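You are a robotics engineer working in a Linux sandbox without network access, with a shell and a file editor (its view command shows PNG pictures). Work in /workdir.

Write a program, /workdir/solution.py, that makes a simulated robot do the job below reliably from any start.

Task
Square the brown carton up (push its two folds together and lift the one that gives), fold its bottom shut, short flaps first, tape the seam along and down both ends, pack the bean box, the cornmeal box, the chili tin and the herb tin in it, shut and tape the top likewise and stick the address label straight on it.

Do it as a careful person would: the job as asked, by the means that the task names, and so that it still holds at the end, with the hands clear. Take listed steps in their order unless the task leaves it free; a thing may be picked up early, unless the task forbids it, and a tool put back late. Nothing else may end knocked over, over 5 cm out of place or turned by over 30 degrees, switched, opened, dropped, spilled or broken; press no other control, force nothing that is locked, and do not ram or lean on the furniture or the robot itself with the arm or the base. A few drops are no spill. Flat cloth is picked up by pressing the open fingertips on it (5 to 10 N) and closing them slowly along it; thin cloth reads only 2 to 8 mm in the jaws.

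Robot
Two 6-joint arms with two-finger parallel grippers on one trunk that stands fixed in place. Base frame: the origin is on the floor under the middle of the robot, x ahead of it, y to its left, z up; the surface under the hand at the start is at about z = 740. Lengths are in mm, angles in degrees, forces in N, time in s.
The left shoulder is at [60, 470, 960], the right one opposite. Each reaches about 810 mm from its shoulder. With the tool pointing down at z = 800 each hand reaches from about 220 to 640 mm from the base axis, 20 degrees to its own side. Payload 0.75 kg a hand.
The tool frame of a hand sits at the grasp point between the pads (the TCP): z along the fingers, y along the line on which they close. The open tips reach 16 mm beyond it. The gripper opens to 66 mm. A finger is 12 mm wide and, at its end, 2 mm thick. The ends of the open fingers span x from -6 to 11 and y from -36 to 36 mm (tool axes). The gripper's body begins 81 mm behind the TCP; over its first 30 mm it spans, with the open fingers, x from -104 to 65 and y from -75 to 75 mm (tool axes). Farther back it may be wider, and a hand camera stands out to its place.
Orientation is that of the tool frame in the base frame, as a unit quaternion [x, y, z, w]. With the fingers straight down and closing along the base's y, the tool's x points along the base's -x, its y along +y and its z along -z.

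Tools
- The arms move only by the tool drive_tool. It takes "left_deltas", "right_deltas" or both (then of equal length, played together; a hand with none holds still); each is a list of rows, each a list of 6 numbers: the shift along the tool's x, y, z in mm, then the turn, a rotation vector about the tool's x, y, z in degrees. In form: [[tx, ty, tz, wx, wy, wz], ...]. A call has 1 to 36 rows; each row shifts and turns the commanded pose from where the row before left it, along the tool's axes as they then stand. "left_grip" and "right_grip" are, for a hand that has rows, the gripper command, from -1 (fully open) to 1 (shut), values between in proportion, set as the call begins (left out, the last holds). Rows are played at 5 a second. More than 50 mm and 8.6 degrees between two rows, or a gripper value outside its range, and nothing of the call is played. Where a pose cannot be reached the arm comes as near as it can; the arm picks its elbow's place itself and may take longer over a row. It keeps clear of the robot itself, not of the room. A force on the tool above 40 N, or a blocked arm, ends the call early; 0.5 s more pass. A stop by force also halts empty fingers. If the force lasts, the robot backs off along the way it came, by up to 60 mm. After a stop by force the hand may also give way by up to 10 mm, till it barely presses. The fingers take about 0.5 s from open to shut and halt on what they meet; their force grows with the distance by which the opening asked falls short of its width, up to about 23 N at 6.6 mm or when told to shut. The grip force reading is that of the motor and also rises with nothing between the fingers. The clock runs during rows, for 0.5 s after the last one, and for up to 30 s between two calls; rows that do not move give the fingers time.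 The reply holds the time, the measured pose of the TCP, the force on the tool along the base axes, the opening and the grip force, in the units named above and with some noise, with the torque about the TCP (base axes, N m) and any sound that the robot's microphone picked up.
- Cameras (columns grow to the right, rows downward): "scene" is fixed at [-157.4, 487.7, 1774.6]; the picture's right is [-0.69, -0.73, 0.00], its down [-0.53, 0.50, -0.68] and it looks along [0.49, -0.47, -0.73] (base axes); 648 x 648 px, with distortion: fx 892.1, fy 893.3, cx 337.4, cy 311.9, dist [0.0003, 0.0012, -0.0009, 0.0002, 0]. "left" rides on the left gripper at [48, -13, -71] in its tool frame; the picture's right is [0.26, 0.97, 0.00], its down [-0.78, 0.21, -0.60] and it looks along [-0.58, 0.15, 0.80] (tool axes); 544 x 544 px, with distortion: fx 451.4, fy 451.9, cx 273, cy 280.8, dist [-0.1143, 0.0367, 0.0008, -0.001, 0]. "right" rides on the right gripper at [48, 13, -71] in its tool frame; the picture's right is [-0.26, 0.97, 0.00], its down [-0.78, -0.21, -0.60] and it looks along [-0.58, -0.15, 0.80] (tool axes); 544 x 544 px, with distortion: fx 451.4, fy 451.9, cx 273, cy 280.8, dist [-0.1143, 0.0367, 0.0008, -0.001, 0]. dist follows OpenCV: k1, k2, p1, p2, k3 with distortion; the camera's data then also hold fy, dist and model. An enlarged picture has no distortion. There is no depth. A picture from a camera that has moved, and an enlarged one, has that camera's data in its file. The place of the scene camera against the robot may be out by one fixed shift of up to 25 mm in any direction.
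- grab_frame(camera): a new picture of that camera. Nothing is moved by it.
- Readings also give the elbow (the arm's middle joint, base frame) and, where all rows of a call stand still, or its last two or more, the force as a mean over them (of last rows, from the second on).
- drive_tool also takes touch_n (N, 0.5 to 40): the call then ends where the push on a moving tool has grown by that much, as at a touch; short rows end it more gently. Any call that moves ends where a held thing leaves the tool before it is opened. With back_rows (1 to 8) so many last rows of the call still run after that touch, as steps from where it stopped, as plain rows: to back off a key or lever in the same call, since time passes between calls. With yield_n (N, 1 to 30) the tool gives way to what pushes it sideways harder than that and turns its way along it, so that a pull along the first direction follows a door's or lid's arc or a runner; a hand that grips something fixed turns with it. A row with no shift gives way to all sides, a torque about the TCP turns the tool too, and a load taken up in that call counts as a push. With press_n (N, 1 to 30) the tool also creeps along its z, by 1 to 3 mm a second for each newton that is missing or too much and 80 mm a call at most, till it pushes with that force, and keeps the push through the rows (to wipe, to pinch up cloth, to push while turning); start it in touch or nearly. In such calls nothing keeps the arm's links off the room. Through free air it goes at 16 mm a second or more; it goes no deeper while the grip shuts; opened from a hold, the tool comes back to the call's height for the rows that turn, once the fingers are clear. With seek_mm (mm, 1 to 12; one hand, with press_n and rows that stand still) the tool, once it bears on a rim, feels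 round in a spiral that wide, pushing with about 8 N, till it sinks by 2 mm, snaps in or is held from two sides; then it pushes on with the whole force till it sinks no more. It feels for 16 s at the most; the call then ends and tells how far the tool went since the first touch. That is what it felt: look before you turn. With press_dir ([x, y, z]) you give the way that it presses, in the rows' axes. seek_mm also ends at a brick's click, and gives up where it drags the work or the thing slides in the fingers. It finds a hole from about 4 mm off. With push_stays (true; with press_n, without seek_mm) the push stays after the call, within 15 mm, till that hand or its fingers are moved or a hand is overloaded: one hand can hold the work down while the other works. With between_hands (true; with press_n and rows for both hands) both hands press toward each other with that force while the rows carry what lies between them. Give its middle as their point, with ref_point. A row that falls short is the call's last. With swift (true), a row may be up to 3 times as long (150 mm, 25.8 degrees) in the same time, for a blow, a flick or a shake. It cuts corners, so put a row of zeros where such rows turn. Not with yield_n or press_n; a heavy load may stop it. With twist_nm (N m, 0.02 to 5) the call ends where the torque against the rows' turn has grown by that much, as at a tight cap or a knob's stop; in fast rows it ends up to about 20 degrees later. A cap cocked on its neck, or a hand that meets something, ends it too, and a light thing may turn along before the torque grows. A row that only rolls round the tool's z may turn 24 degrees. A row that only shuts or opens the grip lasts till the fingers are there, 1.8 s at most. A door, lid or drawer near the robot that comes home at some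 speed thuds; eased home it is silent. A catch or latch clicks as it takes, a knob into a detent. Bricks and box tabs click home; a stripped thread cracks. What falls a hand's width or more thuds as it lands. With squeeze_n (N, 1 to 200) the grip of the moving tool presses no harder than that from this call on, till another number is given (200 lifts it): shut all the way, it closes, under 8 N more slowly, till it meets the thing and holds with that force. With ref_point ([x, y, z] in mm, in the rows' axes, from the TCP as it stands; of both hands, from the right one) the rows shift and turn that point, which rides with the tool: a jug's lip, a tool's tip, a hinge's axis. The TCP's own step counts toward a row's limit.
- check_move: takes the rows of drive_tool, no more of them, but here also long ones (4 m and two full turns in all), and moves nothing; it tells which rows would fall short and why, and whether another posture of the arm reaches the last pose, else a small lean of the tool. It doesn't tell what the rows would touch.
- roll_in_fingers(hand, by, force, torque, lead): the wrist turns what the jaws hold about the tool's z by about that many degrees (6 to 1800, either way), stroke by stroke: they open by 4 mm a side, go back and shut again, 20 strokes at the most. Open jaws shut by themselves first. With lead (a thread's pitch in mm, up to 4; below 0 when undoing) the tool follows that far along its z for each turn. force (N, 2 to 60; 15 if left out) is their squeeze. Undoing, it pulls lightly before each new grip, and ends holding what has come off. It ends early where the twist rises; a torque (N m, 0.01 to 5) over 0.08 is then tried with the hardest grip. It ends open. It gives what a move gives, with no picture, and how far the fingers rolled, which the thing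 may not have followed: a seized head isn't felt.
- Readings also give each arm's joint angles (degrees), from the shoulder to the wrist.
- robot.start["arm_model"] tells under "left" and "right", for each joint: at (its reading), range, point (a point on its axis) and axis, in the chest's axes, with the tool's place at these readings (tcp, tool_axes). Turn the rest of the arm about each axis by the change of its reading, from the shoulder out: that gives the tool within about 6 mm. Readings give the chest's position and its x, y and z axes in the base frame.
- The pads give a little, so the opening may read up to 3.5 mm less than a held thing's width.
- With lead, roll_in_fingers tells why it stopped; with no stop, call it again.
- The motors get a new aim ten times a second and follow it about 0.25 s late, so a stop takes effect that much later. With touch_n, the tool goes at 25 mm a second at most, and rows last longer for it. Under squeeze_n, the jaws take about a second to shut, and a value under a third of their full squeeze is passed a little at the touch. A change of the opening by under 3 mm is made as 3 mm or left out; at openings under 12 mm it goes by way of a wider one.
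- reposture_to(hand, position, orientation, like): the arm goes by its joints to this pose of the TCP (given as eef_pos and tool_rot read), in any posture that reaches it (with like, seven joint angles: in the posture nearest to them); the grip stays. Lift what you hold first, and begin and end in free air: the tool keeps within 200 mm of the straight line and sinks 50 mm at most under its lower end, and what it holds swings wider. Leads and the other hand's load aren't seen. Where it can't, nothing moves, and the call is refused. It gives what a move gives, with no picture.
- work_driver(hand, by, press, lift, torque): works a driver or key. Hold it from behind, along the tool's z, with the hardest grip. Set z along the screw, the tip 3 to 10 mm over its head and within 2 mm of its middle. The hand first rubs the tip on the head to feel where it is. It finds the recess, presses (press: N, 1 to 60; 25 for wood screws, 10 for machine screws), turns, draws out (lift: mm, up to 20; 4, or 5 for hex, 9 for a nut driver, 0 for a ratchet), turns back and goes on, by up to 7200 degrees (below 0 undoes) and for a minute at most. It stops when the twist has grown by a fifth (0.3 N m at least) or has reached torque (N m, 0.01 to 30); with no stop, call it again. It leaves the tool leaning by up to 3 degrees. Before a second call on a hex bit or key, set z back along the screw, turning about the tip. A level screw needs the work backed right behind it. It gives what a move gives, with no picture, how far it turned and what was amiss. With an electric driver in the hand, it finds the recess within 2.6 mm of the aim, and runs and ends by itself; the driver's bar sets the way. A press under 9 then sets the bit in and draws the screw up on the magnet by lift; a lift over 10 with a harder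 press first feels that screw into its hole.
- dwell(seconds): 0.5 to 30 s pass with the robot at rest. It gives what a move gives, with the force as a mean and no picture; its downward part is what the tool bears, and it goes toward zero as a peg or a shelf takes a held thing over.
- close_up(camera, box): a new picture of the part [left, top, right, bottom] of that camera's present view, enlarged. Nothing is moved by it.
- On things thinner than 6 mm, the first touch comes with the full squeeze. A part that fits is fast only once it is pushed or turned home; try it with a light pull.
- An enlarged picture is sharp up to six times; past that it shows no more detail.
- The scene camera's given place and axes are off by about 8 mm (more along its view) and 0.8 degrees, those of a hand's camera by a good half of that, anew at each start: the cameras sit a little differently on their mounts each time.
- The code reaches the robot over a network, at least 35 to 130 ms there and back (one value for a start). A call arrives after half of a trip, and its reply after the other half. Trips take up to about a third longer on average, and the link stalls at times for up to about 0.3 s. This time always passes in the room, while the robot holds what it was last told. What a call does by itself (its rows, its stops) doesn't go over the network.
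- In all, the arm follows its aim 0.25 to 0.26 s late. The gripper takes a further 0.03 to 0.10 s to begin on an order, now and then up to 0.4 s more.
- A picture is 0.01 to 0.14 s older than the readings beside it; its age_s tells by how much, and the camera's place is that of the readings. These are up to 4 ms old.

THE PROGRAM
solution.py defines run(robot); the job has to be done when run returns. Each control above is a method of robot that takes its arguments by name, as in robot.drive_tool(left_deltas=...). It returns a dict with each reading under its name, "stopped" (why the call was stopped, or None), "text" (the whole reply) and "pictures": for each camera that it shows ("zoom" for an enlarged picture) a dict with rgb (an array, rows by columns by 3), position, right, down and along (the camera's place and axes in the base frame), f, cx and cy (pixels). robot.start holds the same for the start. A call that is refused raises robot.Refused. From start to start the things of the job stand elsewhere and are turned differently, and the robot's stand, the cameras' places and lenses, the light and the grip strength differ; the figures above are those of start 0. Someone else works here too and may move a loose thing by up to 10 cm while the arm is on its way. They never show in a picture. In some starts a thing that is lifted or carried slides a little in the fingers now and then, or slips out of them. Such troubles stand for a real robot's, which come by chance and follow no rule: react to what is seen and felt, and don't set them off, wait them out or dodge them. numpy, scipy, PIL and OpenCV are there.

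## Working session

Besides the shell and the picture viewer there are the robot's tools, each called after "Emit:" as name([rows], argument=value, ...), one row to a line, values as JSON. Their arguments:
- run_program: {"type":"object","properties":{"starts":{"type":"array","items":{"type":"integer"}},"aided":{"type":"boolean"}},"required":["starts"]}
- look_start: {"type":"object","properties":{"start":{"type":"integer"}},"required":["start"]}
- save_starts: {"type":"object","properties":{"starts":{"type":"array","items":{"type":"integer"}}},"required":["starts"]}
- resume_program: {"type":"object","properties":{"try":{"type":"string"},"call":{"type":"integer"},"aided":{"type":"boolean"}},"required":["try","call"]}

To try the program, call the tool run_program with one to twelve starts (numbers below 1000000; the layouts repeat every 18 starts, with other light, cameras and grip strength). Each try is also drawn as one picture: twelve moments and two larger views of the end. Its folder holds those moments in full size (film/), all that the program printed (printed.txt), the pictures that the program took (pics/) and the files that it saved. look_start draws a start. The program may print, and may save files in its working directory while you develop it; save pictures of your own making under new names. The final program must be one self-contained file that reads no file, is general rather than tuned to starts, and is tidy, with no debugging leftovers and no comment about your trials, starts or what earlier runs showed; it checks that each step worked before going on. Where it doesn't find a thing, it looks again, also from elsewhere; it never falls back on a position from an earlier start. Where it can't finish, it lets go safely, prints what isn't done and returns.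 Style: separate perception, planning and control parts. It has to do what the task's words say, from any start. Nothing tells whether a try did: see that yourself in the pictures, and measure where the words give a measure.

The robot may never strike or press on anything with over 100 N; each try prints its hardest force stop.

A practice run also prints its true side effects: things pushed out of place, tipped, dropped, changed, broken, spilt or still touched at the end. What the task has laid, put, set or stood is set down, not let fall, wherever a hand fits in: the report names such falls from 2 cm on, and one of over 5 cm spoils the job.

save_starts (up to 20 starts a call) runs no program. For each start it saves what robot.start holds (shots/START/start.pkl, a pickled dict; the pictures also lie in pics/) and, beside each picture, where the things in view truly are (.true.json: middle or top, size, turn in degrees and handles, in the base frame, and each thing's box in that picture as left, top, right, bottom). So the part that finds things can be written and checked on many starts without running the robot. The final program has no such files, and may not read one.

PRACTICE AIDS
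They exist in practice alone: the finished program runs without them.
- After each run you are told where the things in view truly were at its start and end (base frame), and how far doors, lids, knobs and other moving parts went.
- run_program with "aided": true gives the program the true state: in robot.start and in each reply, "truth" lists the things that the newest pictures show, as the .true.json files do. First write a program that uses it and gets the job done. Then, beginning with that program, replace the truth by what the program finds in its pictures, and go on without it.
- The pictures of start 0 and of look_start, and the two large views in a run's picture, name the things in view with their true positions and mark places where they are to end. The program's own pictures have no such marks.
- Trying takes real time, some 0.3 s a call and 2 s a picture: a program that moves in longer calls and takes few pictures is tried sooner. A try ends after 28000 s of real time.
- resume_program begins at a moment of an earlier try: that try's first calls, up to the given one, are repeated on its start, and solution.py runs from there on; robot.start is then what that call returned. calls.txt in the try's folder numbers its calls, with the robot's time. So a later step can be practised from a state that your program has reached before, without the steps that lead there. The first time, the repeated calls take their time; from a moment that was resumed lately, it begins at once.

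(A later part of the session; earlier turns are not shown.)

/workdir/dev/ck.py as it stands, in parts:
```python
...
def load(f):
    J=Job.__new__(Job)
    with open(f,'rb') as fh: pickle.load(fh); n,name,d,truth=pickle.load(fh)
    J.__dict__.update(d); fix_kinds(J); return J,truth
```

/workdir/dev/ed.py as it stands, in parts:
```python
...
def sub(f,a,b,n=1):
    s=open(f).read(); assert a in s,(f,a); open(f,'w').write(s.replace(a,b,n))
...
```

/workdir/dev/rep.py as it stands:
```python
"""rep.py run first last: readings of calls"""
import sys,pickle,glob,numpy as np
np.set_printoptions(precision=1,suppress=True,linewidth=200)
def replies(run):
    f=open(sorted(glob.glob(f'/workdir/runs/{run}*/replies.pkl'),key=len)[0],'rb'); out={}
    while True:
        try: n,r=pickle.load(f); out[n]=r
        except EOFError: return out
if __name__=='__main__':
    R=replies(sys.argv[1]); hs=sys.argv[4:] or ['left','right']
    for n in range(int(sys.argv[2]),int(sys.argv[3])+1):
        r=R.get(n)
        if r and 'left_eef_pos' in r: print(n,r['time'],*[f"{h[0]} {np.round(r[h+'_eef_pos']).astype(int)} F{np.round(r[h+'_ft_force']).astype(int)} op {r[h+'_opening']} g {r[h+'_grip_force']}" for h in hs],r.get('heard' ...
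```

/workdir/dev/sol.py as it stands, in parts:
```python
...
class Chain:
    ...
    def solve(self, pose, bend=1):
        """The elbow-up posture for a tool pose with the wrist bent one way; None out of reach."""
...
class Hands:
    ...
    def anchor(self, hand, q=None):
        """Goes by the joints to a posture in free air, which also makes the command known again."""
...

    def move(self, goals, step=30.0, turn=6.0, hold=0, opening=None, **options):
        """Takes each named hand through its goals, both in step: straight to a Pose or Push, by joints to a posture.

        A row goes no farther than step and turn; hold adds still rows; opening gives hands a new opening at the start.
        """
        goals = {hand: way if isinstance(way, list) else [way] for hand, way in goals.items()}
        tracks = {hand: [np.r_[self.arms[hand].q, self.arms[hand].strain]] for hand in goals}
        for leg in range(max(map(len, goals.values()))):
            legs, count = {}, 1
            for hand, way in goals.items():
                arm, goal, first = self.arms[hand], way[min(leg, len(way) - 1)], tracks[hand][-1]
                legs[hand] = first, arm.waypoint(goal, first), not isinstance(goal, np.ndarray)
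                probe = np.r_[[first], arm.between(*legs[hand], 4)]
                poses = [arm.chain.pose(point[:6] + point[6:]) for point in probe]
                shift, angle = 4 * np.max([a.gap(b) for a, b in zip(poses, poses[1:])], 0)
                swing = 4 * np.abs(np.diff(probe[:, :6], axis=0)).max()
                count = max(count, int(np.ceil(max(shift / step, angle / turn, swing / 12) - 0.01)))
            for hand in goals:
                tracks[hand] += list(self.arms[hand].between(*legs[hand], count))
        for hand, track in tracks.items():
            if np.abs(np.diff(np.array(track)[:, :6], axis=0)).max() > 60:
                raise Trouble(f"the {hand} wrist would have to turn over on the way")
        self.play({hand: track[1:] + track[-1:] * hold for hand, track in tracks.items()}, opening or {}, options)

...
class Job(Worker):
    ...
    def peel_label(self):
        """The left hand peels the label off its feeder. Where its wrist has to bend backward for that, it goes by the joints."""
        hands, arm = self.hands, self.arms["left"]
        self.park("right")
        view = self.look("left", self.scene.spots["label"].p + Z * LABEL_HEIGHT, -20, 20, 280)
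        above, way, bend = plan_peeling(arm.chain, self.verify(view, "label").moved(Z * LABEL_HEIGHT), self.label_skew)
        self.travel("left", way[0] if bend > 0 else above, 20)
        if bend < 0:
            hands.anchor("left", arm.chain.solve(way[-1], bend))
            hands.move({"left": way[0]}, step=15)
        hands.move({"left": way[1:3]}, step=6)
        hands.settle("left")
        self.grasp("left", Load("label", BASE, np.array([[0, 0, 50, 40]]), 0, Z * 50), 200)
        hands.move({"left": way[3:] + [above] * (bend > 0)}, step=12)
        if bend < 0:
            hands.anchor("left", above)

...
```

```bash
cd /workdir; ls runs/115_start96; grep -n "reposture" runs/115_start96/calls.txt | tail -8 | cut -c1-400; grep -n -B3 -A8 RETRY runs/115_start96/printed.txt | cut -c1-250 | tail -30
```

```text
calls.txt
ck_0066_01make_room.pkl
ck_0096_02square.pkl
ck_0119_03stand.pkl
ck_0133_04fold_shorts.pkl
ck_0153_05fold_longs.pkl
ck_0179_06tape.pkl
ck_0305_07flip.pkl
ck_0330_08spread.pkl
ck_0340_09pack_all.pkl
ck_0467_10fold_shorts.pkl
ck_0487_11unspread.pkl
ck_0497_12fold_longs.pkl
ck_0522_13tape.pkl
ck_0651_14label.pkl
ck_0690_15stow_gun.pkl
ck_0694_16finish.pkl
exp_used.txt
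film
film.png
log.txt
pics
printed.txt
replies.pkl
sol_used.txt
solution.py
v001_left.jpg
v001_left.pkl
v002_left.jpg
v002_left.pkl
v003_left.jpg
v003_left.pkl
v004_left.jpg
v004_left.pkl
v005_left.jpg
v005_left.pkl
v006_left.jpg
v006_left.pkl
v007_left.jpg
v007_left.pkl
v008_left.jpg
v008_left.pkl
v009_left.jpg
v009_left.pkl
v010_left.jpg
v010_left.pkl
v011_left.jpg
v011_left.pkl
v012_left.jpg
v012_left.pkl
v013_left.jpg
v013_left.pkl
v014_left.jpg
v014_left.pkl
v015_left.jpg
v015_left.pkl
v016_right.jpg
v016_right.pkl
v017_right.jpg
v017_right.pkl
v018_right.jpg
v018_right.pkl
v019_right.jpg
v019_right.pkl
v020_right.jpg
v020_right.pkl
v021_right.jpg
v021_right.pkl
v022_right.jpg
v022_right.pkl
v023_right.jpg
v023_right.pkl
v024_right.jpg
v024_right.pkl
v025_right.jpg
v025_right.pkl
v026_right.jpg
v026_right.pkl
v027_right.jpg
v027_right.pkl
v028_right.jpg
v028_right.pkl
v029_right.jpg
v029_right.pkl
v030_s.jpg
v031_left.jpg
v031_left.pkl
v032_left.jpg
v032_left.pkl
v033_s.jpg
v034_right.jpg
v034_right.pkl
v035_right.jpg
v035_right.pkl
v036_right.jpg
v036_right.pkl
v037_left.jpg
v037_left.pkl
v038_s.jpg
v039_left.jpg
v039_left.pkl
v040_right.jpg
v040_right.pkl
v041_s.jpg
v042_left.jpg
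v042_left.pkl
v043_right.jpg
v043_right.pkl
v044_left.jpg
v044_left.pkl
v045_right.jpg
v045_right.pkl
v046_s.jpg
v047_left.jpg
v047_left.pkl
v048_left.jpg
v048_left.pkl
v049_right.jpg
v049_right.pkl
v050_right.jpg
v050_right.pkl
v051_s.jpg
v052_right.jpg
v052_right.pkl
v053_s.jpg
v054_s.jpg
v055_s.jpg
v056_s.jpg
v057_s.jpg
v058_s.jpg
v059_s.jpg
v060_left.jpg
v060_left.pkl
v061_right.jpg
v061_right.pkl
v062_right.jpg
v062_right.pkl
v063_right.jpg
v063_right.pkl
v064_right.jpg
v064_right.pkl
v065_right.jpg
v065_right.pkl
v066_s.jpg
v067_left.jpg
v067_left.pkl
v068_right.jpg
v068_right.pkl
v069_s.jpg
v070_left.jpg
v070_left.pkl
v071_right.jpg
v071_right.pkl
v072_s.jpg
v073_left.jpg
v073_left.pkl
v074_right.jpg
v074_right.pkl
v075_left.jpg
v075_left.pkl
v076_right.jpg
v076_right.pkl
v077_left.jpg
v077_left.pkl
v078_right.jpg
v078_right.pkl
v079_right.jpg
v079_right.pkl
v080_left.jpg
v080_left.pkl
v081_right.jpg
v081_right.pkl
v082_right.jpg
v082_right.pkl
v083_s.jpg
v084_left.jpg
v084_left.pkl
v085_right.jpg
v085_right.pkl
v086_left.jpg
v086_left.pkl
v087_right.jpg
v087_right.pkl
v088_s.jpg
v089_left.jpg
v089_left.pkl
v090_right.jpg
v090_right.pkl
v091_s.jpg
v092_left.jpg
v092_left.pkl
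v093_left.jpg
v093_left.pkl
v094_right.jpg
v094_right.pkl
v095_right.jpg
v095_right.pkl
v096_s.jpg
v097_right.jpg
v097_right.pkl
v098_s.jpg
v099_s.jpg
v100_s.jpg
v101_s.jpg
v102_s.jpg
v103_s.jpg
v104_s.jpg
v105_left.jpg
v105_left.pkl
v106_right.jpg
v106_right.pkl
v107_right.jpg
v107_right.pkl
v108_right.jpg
v108_right.pkl
v109_right.jpg
v109_right.pkl
v110_right.jpg
v110_right.pkl
v111_s.jpg
v112_left.jpg
v112_left.pkl
v113_s.jpg
v114_right.jpg
v114_right.pkl
v115_right.jpg
v115_right.pkl
v116_right.jpg
v116_right.pkl
v117_right.jpg
v117_right.pkl
v118_s.jpg
v119_right.jpg
v119_right.pkl
v120_s.jpg
v121_s.jpg
1:1 1.0 s reposture_to
3:3 4.8 s reposture_to
259:259 516.1 s reposture_to
285:285 553.3 s reposture_to
602:602 1139.3 s reposture_to
628:628 1175.9 s reposture_to
656:656 1228.3 s reposture_to
```

```bash
cd /workdir; sed -n 650,700p runs/115_start96/calls.txt | tr '\n' ';' | cut -c1-1500; echo; grep -n -B3 -A8 RETRY runs/115_start96/log.txt | cut -c1-250 | tail -30; ./py dev/rep.py 115_start96 654 670 left | cut -c1-220; grep -n "def turn_wrist" -A22 parts/*.py; cat parts/80_run.py
```

```text
650 1215.2 s close_up;651 1216.3 s dwell;652 1218.9 s drive_tool;653 1223.0 s drive_tool;654 1223.1 s grab_frame;655 1226.7 s drive_tool;656 1228.3 s reposture_to;657 1230.1 s drive_tool;658 1232.1 s drive_tool;659 1233.1 s drive_tool;660 1234.1 s drive_tool;661 1235.1 s drive_tool;662 1236.1 s drive_tool;663 1237.7 s drive_tool;664 1240.4 s drive_tool;665 1240.5 s close_up;666 1244.5 s drive_tool;667 1244.6 s grab_frame;668 1249.2 s drive_tool;669 1249.3 s grab_frame;670 1252.1 s drive_tool;671 1255.0 s drive_tool;672 1255.1 s grab_frame;673 1260.6 s drive_tool;674 1261.8 s drive_tool;675 1262.8 s drive_tool;676 1263.8 s drive_tool;677 1264.8 s drive_tool;678 1265.8 s drive_tool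;679 1270.4 s drive_tool;680 1272.2 s drive_tool;681 1274.7 s drive_tool;682 1276.3 s drive_tool;683 1278.1 s drive_tool;684 1279.7 s drive_tool;685 1287.5 s drive_tool;686 1294.4 s drive_tool;687 1297.2 s drive_tool;688 1297.3 s grab_frame;689 1297.5 s close_up;690 1298.6 s dwell;691 1301.9 s drive_tool;692 1302.1 s grab_frame;693 1304.1 s close_up;694 1305.2 s dwell;695 1310.2 s drive_tool;696 1312.7 s drive_tool;697 1312.8 s close_up;

104-   est [ 409.7 -167.3  842.8] yaw -3.6 corner 90.6 [90.2 86.1 88.6 91.3]
105-== CK 651 before 14label t=1216.3
106-   find bright [558.4 132.7 740. ] -22.4 score 0.44
107:  RETRY 664 reposture_to was refused: it found no way there; nothing moved ['label:2461', 'peel_label:2423', 'anchor:1470', 'call:1454']
108-   carton [413.0, -89.0, 792.0] -3.0 90 in [409.0, -165.0, 748.0] kb=90 kt=90 kw=90 fb=90 ft=90 lb=90 lt=90 lw=90 rb=90 rt=90 rw=90
109-   est [ 409.7 -167.3  842.8] yaw -3.6 corner 90.6 [90.2 86.1 88.6 91.3]
110-   fit [ 409.6 -167.    -3.3   90.5   90.2   85.9   48.9   88.2] +- [ 0.5  0.4  0.3  0.5 12.   3.5  2.8  4.5] 0.78
111-   find bright [ 418.7 -131.8  844.5] 0.2 score 0.62
112-   carton [412.0, -87.0, 792.0] -3.0 90 in [407.0, -164.0, 748.0] kb=90 kt=90 kw=90 fb=90 ft=90 lb=90 lt=90 lw=90 rb=90 rt=90 rw=90
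113-   est [ 409.6 -167.   842.8] yaw -3.3 corner 90.5 [90.2 85.9 48.9 88.2]
114-== CK 690 before 15stow_gun t=1298.6
115-   find red [ 532.  -602.4  740. ] -3.3 score 1.65
655 1226.7 l [471 173 992] F[ 2 -3 -2] op 19.2 g 0.1  
656 1228.3 l [474 170 919] F[0 0 2] op 19.2 g 0.0  
657 1230.1 l [470 172 833] F[0 0 1] op 19.2 g 0.1  
658 1232.1 l [503 159 823] F[-2  1  1] op 19.2 g 0.0  
659 1233.1 l [503 159 823] F[-3  1  1] op 19.2 g 0.1  
660 1234.1 l [504 161 821] F[0 0 0] op 19.2 g 0.1  
661 1235.1 l [504 161 822] F[ 1 -1  1] op 19.2 g 0.0  
662 1236.1 l [502 159 821] F[-2  1  3] op 19.2 g 0.0  
663 1237.7 l [502 156 826] F[-7  4 11] op 4.1 g 28.8  
664 1240.4 l [473 173 908] F[ 4 -2 -2] op 0.0 g 28.6  
666 1244.5 l [472 173 908] F[ 1 -2 -2] op 0.0 g 28.6  
668 1249.2 l [471 173 908] F[ 2 -1 -2] op 0.0 g 28.4  
670 1252.1 l [ 380 -132  981] F[-3  7 -1] op 0.0 g 28.4  
parts/70_job.py:450:    def turn_wrist(self, pose):
parts/70_job.py-451-        """Takes the gun to a pose that needs the wrist bent the other way; through the straight wrist it goes by the joints."""
parts/70_job.py-452-        arm, bend = self.arms["right"], np.sign(self.arms["right"].q[4])
parts/70_job.py-453-        way = arm.chain.turn_over(arm.q, arm.chain.solve(pose, -bend), GUN_HELD.inv().p)
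parts/70_job.py-454-        before, after = ([q for q in way if q[4] * sign > 6] for sign in (bend, -bend))
parts/70_job.py-455-        self.hands.move({"right": [arm.q, *before]}, step=15)
parts/70_job.py-456-        self.hands.anchor("right", after[0])
parts/70_job.py-457-        self.hands.move({"right": after}, step=15)
parts/70_job.py-458-
parts/70_job.py-459-    def tape_near_end(self, carton):
parts/70_job.py-460-        """Sets the roller well under the rim, rolls it up there and then down the near wall, and draws the gun away till
parts/70_job.py-461-        the tape parts.
parts/70_job.py-462-        """
parts/70_job.py-463-        hands, touch = self.hands, -HALF_LENGTH - CARD - ROLLER
parts/70_job.py-464-        self.let_up()
parts/70_job.py-465-        self.travel("right", gun_at(carton, TOP, touch, 45).pose)
parts/70_job.py-466-        self.turn_wrist(gun_at(carton, NEAR, touch - 14, 24).pose)
parts/70_job.py-467-        self.hold_down(carton, 5)
parts/70_job.py-468-        hands.move({"right": gun_at(carton, NEAR, touch - 14, -28)}, step=10)
parts/70_job.py-469-        hands.move({"right": gun_at(carton, NEAR, touch, -28, (2, 0))}, step=5, hold=1)
parts/70_job.py-470-        way = np.r_[-26, -20, -14, -9, -5, -3, np.arange(-8, -44, -5)]
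parts/70_job.py-471-        for height, (_, ahead) in zip(way, self.roll(carton, NEAR, [(touch, z) for z in way], (6.8, -0.5))):
parts/70_job.py-472-            if ahead > 11:
# Each step of the job: what it does, and the method of Job that does it.
STEPS = [("finding the things", "survey"), ("making room", "make_room"), ("squaring the carton", "square"),
         ("standing it bottom up", "stand"),
         ("folding the bottom's short flaps", "fold_shorts"), ("folding the bottom's long flaps", "fold_longs"),
         ("taping the bottom", "tape"), ("turning the carton over", "flip"), ("spreading the top flaps", "spread"),
         ("packing", "pack_all"), ("folding the top's short flaps", "fold_shorts"),
         ("raising the top's long flaps", "unspread"), ("folding the top's long flaps", "fold_longs"),
         ("taping the top", "tape"), ("sticking the label on", "label"), ("putting the tape gun back", "stow_gun"),
         ("clearing the hands", "finish")]


def run(robot):
    job = Job(robot)
    for number, (_, method) in enumerate(STEPS):
        try:
            job.attempt(getattr(job, method))
        except Exception as trouble:
            job.give_up()
            print(f"Stopped: {trouble}. Not done: {', '.join(what for what, _ in STEPS[number:])}.")
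            return
    print("The carton is packed, taped and labelled.")
```

```bash
cd /workdir; cat dev/t_label.py | head -60; ./py - <<'E'
import pickle,numpy as np
R=pickle.load(open('runs/115_start96/replies.pkl','rb'))
print(type(R),len(R))
for i in range(652,671):
    r=R[i] if isinstance(R,list) else R.get(i)
    try:
        rr=r[-1] if isinstance(r,tuple) else r
        print(i,np.round(rr['left_joint angles']),rr.get('time'))
    except Exception as e: print(i,type(r),str(r)[:100])
E
```

```text
from t_sites import *
ch=Chain('left')
K=Carton.standing(level(410,-160,TABLE,-3),90,[90]*4,True); place=K.pose@Pose((0,30,CARD/2))
for s in "36 37 20 39 40 5 78 43 8 45 46 11 48 13 50 33 34 53".split():
  J=Virt(pickle.load(open(f'/tmp/scene{s}.pkl','rb'))); S=J.scene; feeder=S.spots['label'].moved(Z*LABEL_HEIGHT); out=[]
  for n in [*GOODS,'flat carton']: del S.spots[n]
  S.carton=K; J.arms['right'].q=PARKED; a=J.arms['left']; a.load=Load("label", BASE, np.array([[0, 0, 50, 40]]), 0, Z * 50); a.opening=0
  for skew in (-15,-29):
    above,way,bend=plan_peeling(ch,feeder,skew); qs=np.array([ch.solve(p,bend) for p in way]); a.q=above
    goal=ch.solve(label_pinch(place,skew,-17,125)); r=J.space('left').route(goal)
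    tr=[ch.pose(q) for q in np.r_[np.linspace(qs[-1],above,9),np.linspace(above,goal,12)]]
    out+=[bend,round(min(map(slack,qs))),round(np.abs(above-qs[-1]).max()),len(r),'pitch',round(min(np.degrees(np.arcsin(-p.z[2])) for p in tr)),round(max(np.degrees(np.arcsin(-p.z[2])) for p in tr)),'roll',round(max(abs(np.degrees(np.arcsin(p.x[2]))) for p in tr)),'z',round(min(p.p[2] for p in tr)),'|']
  print(int(s)%18,round(feeder.yaw),*out)
print([choose_label_skew(ch,Carton.standing(level(410,y,TABLE,yaw),90,[90]*4,True).pose@Pose((0,30,CARD/2))) for y in (-150,-165,-180,-200) for yaw in (-5,0,5)])
<class 'tuple'> 2Traceback (most recent call last):
  File "<stdin>", line 5, in <module>
AttributeError: 'tuple' object has no attribute 'get'
```

```bash
cd /workdir; cat dev/exp.py dev/stub.py; sed -n '/def attempt/,/def make_room/p' parts/70_job.py; sed -n '/def turn_over/,/^    def [a-z]*(/p' parts/20_arm.py
```

```text
from stage import *
def run(robot): whole(robot,tape=False)
import sys, shutil, traceback
sys.path.insert(0,'/workdir/dev')
def run(robot):
    shutil.copy('/workdir/dev/exp.py','exp_used.txt'); shutil.copy('/workdir/dev/sol.py','sol_used.txt')
    import exp
    try: exp.run(robot)
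    except Exception: exp.log(traceback.format_exc()[-900:])
    def attempt(self, step):
        """Does a step; after trouble it frees the hands, looks at the carton again and does what is left of the step."""
        for retry in range(self.RETRIES + 1):
            try:
                if retry:
                    self.recover()
                return step()
            except Trouble:
                if retry == self.RETRIES:
                    raise

    def free_hands(self):
        """Draws both hands back from the work and puts down what they carry. A peeled label has no place but the carton."""
        for hand in ("right", "left"):
            if self.arms[hand].load is None and 0.5 < self.hands.opening(hand) < 8:
                self.hands.grip(hand, 30)
            if hand == "left":
                self.let_up()
            self.back_off(hand)
        for hand, arm in self.arms.items():
            if arm.load is not None and arm.load.name != "label":
                self.check_hold(hand)
                if arm.load.name in GOODS:
                    self.set_down(hand, self.scene.spots[arm.load.name])
                else:
                    self.put_gun_back()

    def recover(self):
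        self.free_hands()
        if self.scene.carton is not None and self.scene.carton.pose.z[2] > 0.5:
            self.sight_carton([hand for hand in HANDS if self.arms[hand].load is None])

    def give_up(self):
        """Leaves the work with the hands empty and clear, as far as they can be got so."""
        for act in (self.free_hands, self.free_hands, self.finish):
            with contextlib.suppress(Trouble):
                act()

    def seek(self, name):
        self.let_up()
        return super().seek(name)

    def stands_in(self, name, room):
        return gap_between(self.scene.blocks_of(name), room) < -8

    def make_room(self):
    def turn_over(self, first, last, point):
        """Postures from one bend of the wrist to the other that keep a point of the tool on a straight line."""
        ends, postures = [self.pose(q) @ point for q in (first, last)], [first]
        for share in np.linspace(0, 1, 13)[1:]:
            q = postures[-1] + (last - first) / 12
            for _ in range(4):
                now = self.pose(q) @ point
                slopes = 1000 * np.array([self.torques(q, way, now)[:3] for way in (X, Y, Z)])
                q[:3] += np.degrees(np.linalg.solve(slopes, ends[0] + share * (ends[1] - ends[0]) - now))
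            postures.append(q)
        return postures[1:]

    def own_weight(self, q):
        """Joint torques (N m) of the arm's own weight."""
        elbow, wrist, point, tool, _ = self.links(q)
        masses = ((7.8, self.shoulder + 0.68 * (elbow - self.shoulder), 2), (7.2, elbow + 0.7 * (wrist - elbow), 3),
                  (7.4, point + tool @ vec(-10, 0, -115), 6))
        return sum(self.torques(q, -weight * Z, at) * (np.arange(6) < joints) for weight, at, joints in masses)

    def balls(self, q, tool_balls):
```

```bash
cd /workdir; ./py - <<'E'
import pickle,numpy as np
R=pickle.load(open('runs/115_start96/replies.pkl','rb'))
print([type(x) for x in R],[len(x) for x in R])
E
cat dev/rep.py | head -20
```

```text
"""rep.py run first last: readings of calls"""
import sys,pickle,glob,numpy as np
np.set_printoptions(precision=1,suppress=True,linewidth=200)
def replies(run):
    f=open(sorted(glob.glob(f'/workdir/runs/{run}*/replies.pkl'),key=len)[0],'rb'); out={}
    while True:
        try: n,r=pickle.load(f); out[n]=r
        except EOFError: return out
if __name__=='__main__':
    R=replies(sys.argv[1]); hs=sys.argv[4:] or ['left','right']
    for n in range(int(sys.argv[2]),int(sys.argv[3])+1):
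        r=R.get(n)
        if r and 'left_eef_pos' in r: print(n,r['time'],*[f"{h[0]} {np.round(r[h+'_eef_pos']).astype(int)} F{np.round(r[h+'_ft_force']).astype(int)} op {r[h+'_opening']} g {r[h+'_grip_force']}" for h in hs],r.get('heard') or '',(r.get('stopped') or '')[:80])Traceback (most recent call last):
  File "<stdin>", line 3, in <module>
TypeError: object of type 'int' has no len()
```

```bash
cd /workdir/dev; ../py - <<'E'
import sys; sys.path.insert(0,'/workdir/dev')
from rep import *
R=replies('115_start96')
for i in range(653,672):
    r=R.get(i)
    if r and 'left_joint angles' in r: print(i,np.round(r['left_joint angles']),r['time'])
E
cd ..; ./py dev/t_label.py | cut -c1-200 | head -20
```

```text
653 [ 50.  21.   0.  85. -46.  59. -93.] 1223.0
655 [ 46.   8.   0. 111. -69.  29.   7.] 1226.7
656 [ 34.  14.   0. 119. -31.  -9. -52.] 1228.3
657 [ 34.  26.   0. 122. -14. -23. -70.] 1230.1
658 [ 33.  32.   0. 114. -18. -21. -67.] 1232.1
659 [ 33.  32.   0. 114. -19. -21. -67.] 1233.1
660 [ 32.  32.   0. 114. -19. -20. -67.] 1234.1
661 [ 32.  32.   0. 114. -17. -21. -68.] 1235.1
662 [ 33.  32.   0. 114. -19. -20. -66.] 1236.1
663 [ 33.  31.   0. 114. -20. -21. -66.] 1237.7
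664 [ 34.  15.   0. 120. -33. -10. -51.] 1240.4
666 [ 34.  14.   0. 120. -33. -10. -51.] 1244.5
668 [ 34.  14.   0. 120. -33. -10. -51.] 1249.2
670 [ 73.  50.   0.  43. -50.  58. -12.] 1252.1
671 [ 73.  50.   0.  42. -50.  58. -11.] 1255.0
0 0 1 19 30 1 pitch 33 35 roll 9 z 915 | -1 10 114 1 pitch 31 45 roll 21 z 913 |
1 3 1 22 27 1 pitch 33 35 roll 9 z 915 | 1 10 65 1 pitch 26 31 roll 17 z 914 |
2 0 1 24 28 1 pitch 33 35 roll 9 z 915 | 1 8 68 1 pitch 25 32 roll 17 z 914 |
3 1 1 12 29 1 pitch 33 35 roll 9 z 915 | -1 3 85 1 pitch 30 39 roll 18 z 914 |
4 -4 1 17 31 1 pitch 33 35 roll 9 z 915 | -1 8 109 1 pitch 31 45 roll 21 z 913 |
5 0 1 22 17 1 pitch 34 35 roll 9 z 915 | 1 10 47 1 pitch 26 32 roll 17 z 914 |
6 -22 -1 5 61 1 pitch 32 42 roll 10 z 915 | -1 22 54 1 pitch 30 38 roll 17 z 914 |
7 1 1 19 29 1 pitch 33 35 roll 9 z 915 | -1 10 117 1 pitch 31 45 roll 22 z 914 |
8 1 1 13 43 1 pitch 32 35 roll 9 z 915 | -1 11 93 1 pitch 29 41 roll 19 z 914 |
9 -12 1 9 28 1 pitch 32 35 roll 9 z 915 | -1 3 69 1 pitch 31 40 roll 17 z 914 |
10 0 1 24 28 1 pitch 33 35 roll 9 z 915 | 1 8 68 1 pitch 25 32 roll 17 z 914 |
11 1 1 21 34 1 pitch 32 35 roll 9 z 915 | -1 16 116 1 pitch 31 47 roll 22 z 909 |
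12 16 1 39 15 1 pitch 34 36 roll 9 z 915 | 1 38 21 1 pitch 30 34 roll 17 z 914 |
13 -1 1 17 50 1 pitch 31 35 roll 9 z 915 | -1 17 98 1 pitch 30 45 roll 20 z 910 |
14 0 1 26 17 1 pitch 34 35 roll 9 z 915 | 1 15 44 1 pitch 27 32 roll 17 z 914 |
15 26 1 27 13 1 pitch 34 35 roll 9 z 915 | 1 29 20 1 pitch 31 32 roll 17 z 914 |
16 0 1 20 23 1 pitch 33 35 roll 9 z 915 | 1 9 64 1 pitch 25 31 roll 17 z 914 |
17 -16 1 5 61 1 pitch 28 35 roll 9 z 915 | -1 11 62 1 pitch 31 40 roll 17 z 913 |
[-15, -15, -15, -15, -15, -22, -15, -22, -22, -22, -29, -29]
```

```bash
cd /workdir; cat > /tmp/e1.py <<'E'
import sys; sys.path.insert(0,'/workdir/dev'); from ed import *
sub('60_control','''    def move(self, goals, step=30.0''','''    def cross(self, hand, q):
        """Goes through the straight wrist to a posture: by the joints, or by rows where the robot finds no way for that."""
        try:
            self.anchor(hand, q)
        except Trouble:
            self.move({hand: q}, step=15)

    def move(self, goals, step=30.0''')
sub('70_job','hands.anchor("left", arm.chain.solve(way[-1], bend))','hands.cross("left", arm.chain.solve(way[-1], bend))')
sub('70_job','hands.anchor("left", above)','hands.cross("left", above)')
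sub('70_job','self.hands.anchor("right", after[0])','self.hands.cross("right", after[0])')
E
cat dev/ed.py; ./py /tmp/e1.py; ./build; awk 'length>120' dev/sol.py | wc -l;  awk 'length>130' dev/sol.py | wc -l; awk 'length>140' dev/sol.py | wc -l; cat parts/00_head.py parts/10_geometry.py parts/20_arm.py
```

```text
import re
def sub(f,a,b,n=1):
    s=open(f).read(); assert a in s,(f,a); open(f,'w').write(s.replace(a,b,n))
def block(f,start,end,new):
    s=open(f).read(); i=s.index(start); j=s.index(end,i) if end else len(s); open(f,'w').write(s[:i]+new+s[j:])
74
9
1
"""Squares a carton up, tapes its bottom, packs it, tapes its top and labels it.

The file has five parts: geometry, models (of the arms and of the things), perception, planning and control; the
job that uses them comes last. Lengths are in mm, angles in degrees and forces in N, all in the base frame.
"""
import contextlib
import itertools
from collections import namedtuple

import cv2
import numpy as np
from scipy import ndimage, sparse
from scipy.sparse.csgraph import dijkstra
from scipy.spatial import cKDTree
from scipy.spatial.transform import Rotation


class Trouble(Exception):
    """A step did not go as planned."""
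# ======================================================================================================================
# Geometry
# ======================================================================================================================

X, Y, Z = np.eye(3)


def vec(*parts):
    return np.array(parts, float)


def norm(v):
    return np.linalg.norm(v, axis=-1)


def unit(v):
    v = np.asarray(v, float)
    return v / np.maximum(norm(v), 1e-12)[..., None]


def sind(angle):
    return np.sin(np.radians(angle))


def cosd(angle):
    return np.cos(np.radians(angle))


def heading(v):
    return np.degrees(np.arctan2(v[1], v[0]))


def wrap(angle, period=360.0):
    return (angle + period / 2) % period - period / 2


def rot(axis, angle):
    """Rotation matrix about a unit axis; one for each angle where several are given."""
    x, y, z = axis
    skew = np.array([[0, -z, y], [z, 0, -x], [-y, x, 0]])
    angle = np.asarray(angle, float)[..., None, None]
    return np.eye(3) + sind(angle) * skew + (1 - cosd(angle)) * (skew @ skew)


def rotvec(matrix):
    return Rotation.from_matrix(matrix).as_rotvec(degrees=True)


def from_rotvec(v):
    return rot(unit(v), norm(v))


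def axes(z, x=None, y=None):
    """The rotation with this z whose x (or y) lies nearest to the hint."""
    z = unit(z)
    x = np.cross(y, z) if x is None else np.asarray(x, float)
    x = unit(x - z * (x @ z))
    return np.stack([x, np.cross(z, x), z], 1)


def lean(toward, angle):
    """Straight down, swung by an angle toward a level direction."""
    return unit(toward) * sind(angle) - Z * cosd(angle)


class Pose:
    """A rigid frame with origin p and axes R. With @ it carries another frame, or points, into its parent's axes."""

    def __init__(self, p=(0, 0, 0), R=None):
        self.p = np.array(p, float)
        self.R = np.eye(3) if R is None else np.array(R, float)

    def __matmul__(self, other):
        if isinstance(other, Pose):
            return Pose(self.p + self.R @ other.p, self.R @ other.R)
        return np.asarray(other, float) @ self.R.T + self.p

    x = property(lambda self: self.R[:, 0])
    y = property(lambda self: self.R[:, 1])
    z = property(lambda self: self.R[:, 2])
    yaw = property(lambda self: heading(self.x))

    def inv(self):
        return Pose(-self.R.T @ self.p, self.R.T)

    def moved(self, shift):
        return Pose(self.p + shift, self.R)

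    def ahead(self, distance):
        return self.moved(self.z * distance)

    def turned(self, axis, angle, about=None):
        about = self.p if about is None else about
        turn = rot(axis, angle)
        return Pose(about + turn @ (self.p - about), turn @ self.R)

    def blend(self, other, share):
        return Pose(self.p + share * (other.p - self.p), self.R @ from_rotvec(share * rotvec(self.R.T @ other.R)))

    def gap(self, other):
        """The distance and the angle to another frame."""
        cosine = (np.sum(self.R * other.R) - 1) / 2
        return norm(other.p - self.p), np.degrees(np.arccos(np.clip(cosine, -1, 1)))


def level(x, y, z, yaw=0.0):
    return Pose((x, y, z), rot(Z, yaw))


def nudge(six):
    """The frame for a shift and a rotation vector."""
    return Pose(six[:3], from_rotvec(six[3:6]))


class Box:
    """A block between two corners in a frame."""

    def __init__(self, frame, low, high):
        self.pose = frame @ Pose((vec(*low) + high) / 2)
        self.half = np.abs(vec(*high) - low) / 2

    def distance(self, points):
        """How far points lie outside; negative inside."""
        beyond = np.abs((points - self.pose.p) @ self.pose.R) - self.half
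        return norm(np.maximum(beyond, 0)) + np.minimum(beyond.max(-1), 0)

    def corners(self):
        return self.pose @ (np.array(list(itertools.product((-1, 1), repeat=3))) * self.half)

    def balls(self, size=18):
        """Rows of centre and radius that fill the block."""
        radius = min(size, max(self.half.min(), 6))
        spans = [np.linspace(-s, s, int(np.ceil(s / radius)) + 1) for s in np.maximum(self.half - radius, 0)]
        centres = self.pose @ np.array(list(itertools.product(*spans)))
        return np.c_[centres, np.full(len(centres), 1.15 * radius)]
# ======================================================================================================================
# Models: the arms
# ======================================================================================================================

HANDS = ("left", "right")
SIDE = {"left": 1, "right": -1}
OTHER = {"left": "right", "right": "left"}
JOINT_RANGE = np.array([[-175, 175], [-104, 70], [2, 178], [-175, 175], [-105, 126], [-175, 175]], float)
FULL_OPENING, GRASP_OPENING = 66.0, 62.0
FINGERTIP = vec(2.5, 0, 16)
FINGER_SLOPE = 0.293


class Chain:
    """Kinematics of one arm. Joint angles are the six that move, from the shoulder to the wrist."""

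    UPPER, FORE, TOOL, CRANK = 305.9, 300.0, 200.0, 11.3
    # So many of the balls that cover the arm lie so near its shoulder that only the other arm can meet them.
    SHOULDER_BALLS = 2

    def __init__(self, hand):
        self.sense = -SIDE[hand]
        self.shoulder = vec(60, 470 * SIDE[hand], 960)

    def links(self, q):
        """Elbow, wrist, tool point, tool axes and joint axes, for one posture or an array of them."""
        q = np.moveaxis(np.asarray(q, float), -1, 0)
        base = rot(Z, self.sense * q[0])
        fore = base @ rot(Y, q[1] + q[2] - 90)
        bent = fore @ rot(X, self.sense * q[3]) @ rot(Y, q[4])
        tool = bent @ rot(X, self.sense * q[5]) @ rot(Y, 90)
        elbow = self.shoulder + (base @ rot(Y, q[1] + self.CRANK))[..., 2] * self.UPPER
        wrist = elbow + fore[..., 0] * self.FORE
        spins = [self.sense * base[..., 2], base[..., 1], base[..., 1],
                 self.sense * fore[..., 0], bent[..., 1], self.sense * bent[..., 0]]
        return elbow, wrist, wrist + tool[..., 2] * self.TOOL, tool, spins

    def pose(self, q):
        return Pose(*self.links(q)[2:4])

    def solve(self, pose, bend=1):
        """The elbow-up posture for a tool pose with the wrist bent one way; None out of reach."""
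        span = pose.p - pose.z * self.TOOL - self.shoulder
        length = norm(span)
        if not 60 < length < self.UPPER + self.FORE - 1:
            return None
        slant = np.degrees(np.arccos(span[2] / length))
        upper, fore = (np.degrees(np.arccos((a * a + length ** 2 - b * b) / (2 * a * length)))
                       for a, b in ((self.UPPER, self.FORE), (self.FORE, self.UPPER)))
        m = (rot(Z, heading(span)) @ rot(Y, slant + fore - 90)).T @ pose.R @ rot(Y, -90)
        wrist = np.degrees([self.sense * np.arctan2(bend * m[1, 0], -bend * m[2, 0]),
                            bend * np.arccos(np.clip(m[0, 0], -1, 1)),
                            self.sense * np.arctan2(bend * m[0, 1], bend * m[0, 2])])
        return vec(self.sense * heading(span), slant - upper - self.CRANK, upper + fore + self.CRANK, *wrist)

    def torques(self, q, force, point):
        """Joint torques (N m) of a force on the hand."""
        elbow, wrist, _, _, spins = self.links(q)
        pivots = np.array([self.shoulder, self.shoulder, elbow, wrist, wrist, wrist])
        return np.sum(np.cross(point - pivots, force) * spins, 1) / 1000

    def turn_over(self, first, last, point):
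        """Postures from one bend of the wrist to the other that keep a point of the tool on a straight line."""
        ends, postures = [self.pose(q) @ point for q in (first, last)], [first]
        for share in np.linspace(0, 1, 13)[1:]:
            q = postures[-1] + (last - first) / 12
            for _ in range(4):
                now = self.pose(q) @ point
                slopes = 1000 * np.array([self.torques(q, way, now)[:3] for way in (X, Y, Z)])
                q[:3] += np.degrees(np.linalg.solve(slopes, ends[0] + share * (ends[1] - ends[0]) - now))
            postures.append(q)
        return postures[1:]

    def own_weight(self, q):
        """Joint torques (N m) of the arm's own weight."""
        elbow, wrist, point, tool, _ = self.links(q)
        masses = ((7.8, self.shoulder + 0.68 * (elbow - self.shoulder), 2), (7.2, elbow + 0.7 * (wrist - elbow), 3),
                  (7.4, point + tool @ vec(-10, 0, -115), 6))
        return sum(self.torques(q, -weight * Z, at) * (np.arange(6) < joints) for weight, at, joints in masses)

    def balls(self, q, tool_balls):
        """Centres (postures, balls, 3) and radii of balls that cover the arm and what rides on the tool."""
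        elbow, wrist, point, tool, _ = self.links(np.atleast_2d(q))
        centres = [self.shoulder + share * (elbow - self.shoulder) for share in (0.55, 0.8, 1.0)]
        centres += [elbow + share * (wrist - elbow) for share in np.linspace(0.15, 1, 7)]
        riding = point[:, None] + tool_balls[:, :3] @ tool.transpose(0, 2, 1)
        return np.concatenate([np.stack(centres, 1), riding], 1), np.r_[[48] * 3, [40] * 7, tool_balls[:, 3]]


def slack(q):
    """Degrees to the nearest joint limit, or to the straight wrist where the arm loses a freedom."""
    if q is None:
        return -np.inf
    return min((q - JOINT_RANGE[:, 0]).min(), (JOINT_RANGE[:, 1] - q).min(), abs(q[4]) - 6, q[2] - 20)


def gripper_balls(hand, opening):
    """Rows of centre and radius, in tool axes, that cover the gripper."""
    finger = [(2.5 + side * x, y, z, radius) for side in (-1, 1) for x, y, z, radius in
              ((3, 2, 12, 4), (5, 3, 3, 6), (7, 5, -9, 8), (10, 8, -24, 10), (13, 11, -42, 13), (8, 10, -61, 13))]
    balls = [(x, side * (y + opening / 2), z, radius) for x, y, z, radius in finger for side in (-1, 1)]
    balls += [(0, y, -81, 17) for y in np.linspace(-60, 60, 7)]
    balls += [(48, -13 * SIDE[hand], -80, 19), (30, -8 * SIDE[hand], -92, 18), (-82, 0, -117, 28), (-48, 0, -125, 20),
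              (-5, 0, -112, 33), (-5, 0, -148, 35)]
    return np.array(balls, float)


def camera_mount(hand):
    """The nominal frame of a hand's camera in tool axes."""
    side = SIDE[hand]
    return Pose((48, -13 * side, -71), axes((-0.58, 0.15 * side, 0.80), x=(0.26 * side, 0.97, 0)))Traceback (most recent call last):
  File "/tmp/e1.py", line 2, in <module>
    sub('60_control','''    def move(self, goals, step=30.0''','''    def cross(self, hand, q):
    ~~~^^^^^^^^^^^^^^^^^^^^^^^^^^^^^^^^^^^^^^^^^^^^^^^^^^^^^^^^^^^^^^^^^^^^^^^^^^^^^^^^^^^^^^^^
            """Goes through the straight wrist to a posture: by the joints, or by rows where the robot finds no way for that."""
            ^^^^^^^^^^^^^^^^^^^^^^^^^^^^^^^^^^^^^^^^^^^^^^^^^^^^^^^^^^^^^^^^^^^^^^^^^^^^^^^^^^^^^^^^^^^^^^^^^^^^^^^^^^^^^^^^^^^^
    ...<4 lines>...
    
    
        def move(self, goals, step=30.0''')
        ^^^^^^^^^^^^^^^^^^^^^^^^^^^^^^^^^^^
  File "/workdir/dev/ed.py", line 3, in sub
    s=open(f).read(); assert a in s,(f,a); open(f,'w').write(s.replace(a,b,n))
      ~~~~^^^
FileNotFoundError: [Errno 2] No such file or directory: '60_control'
```

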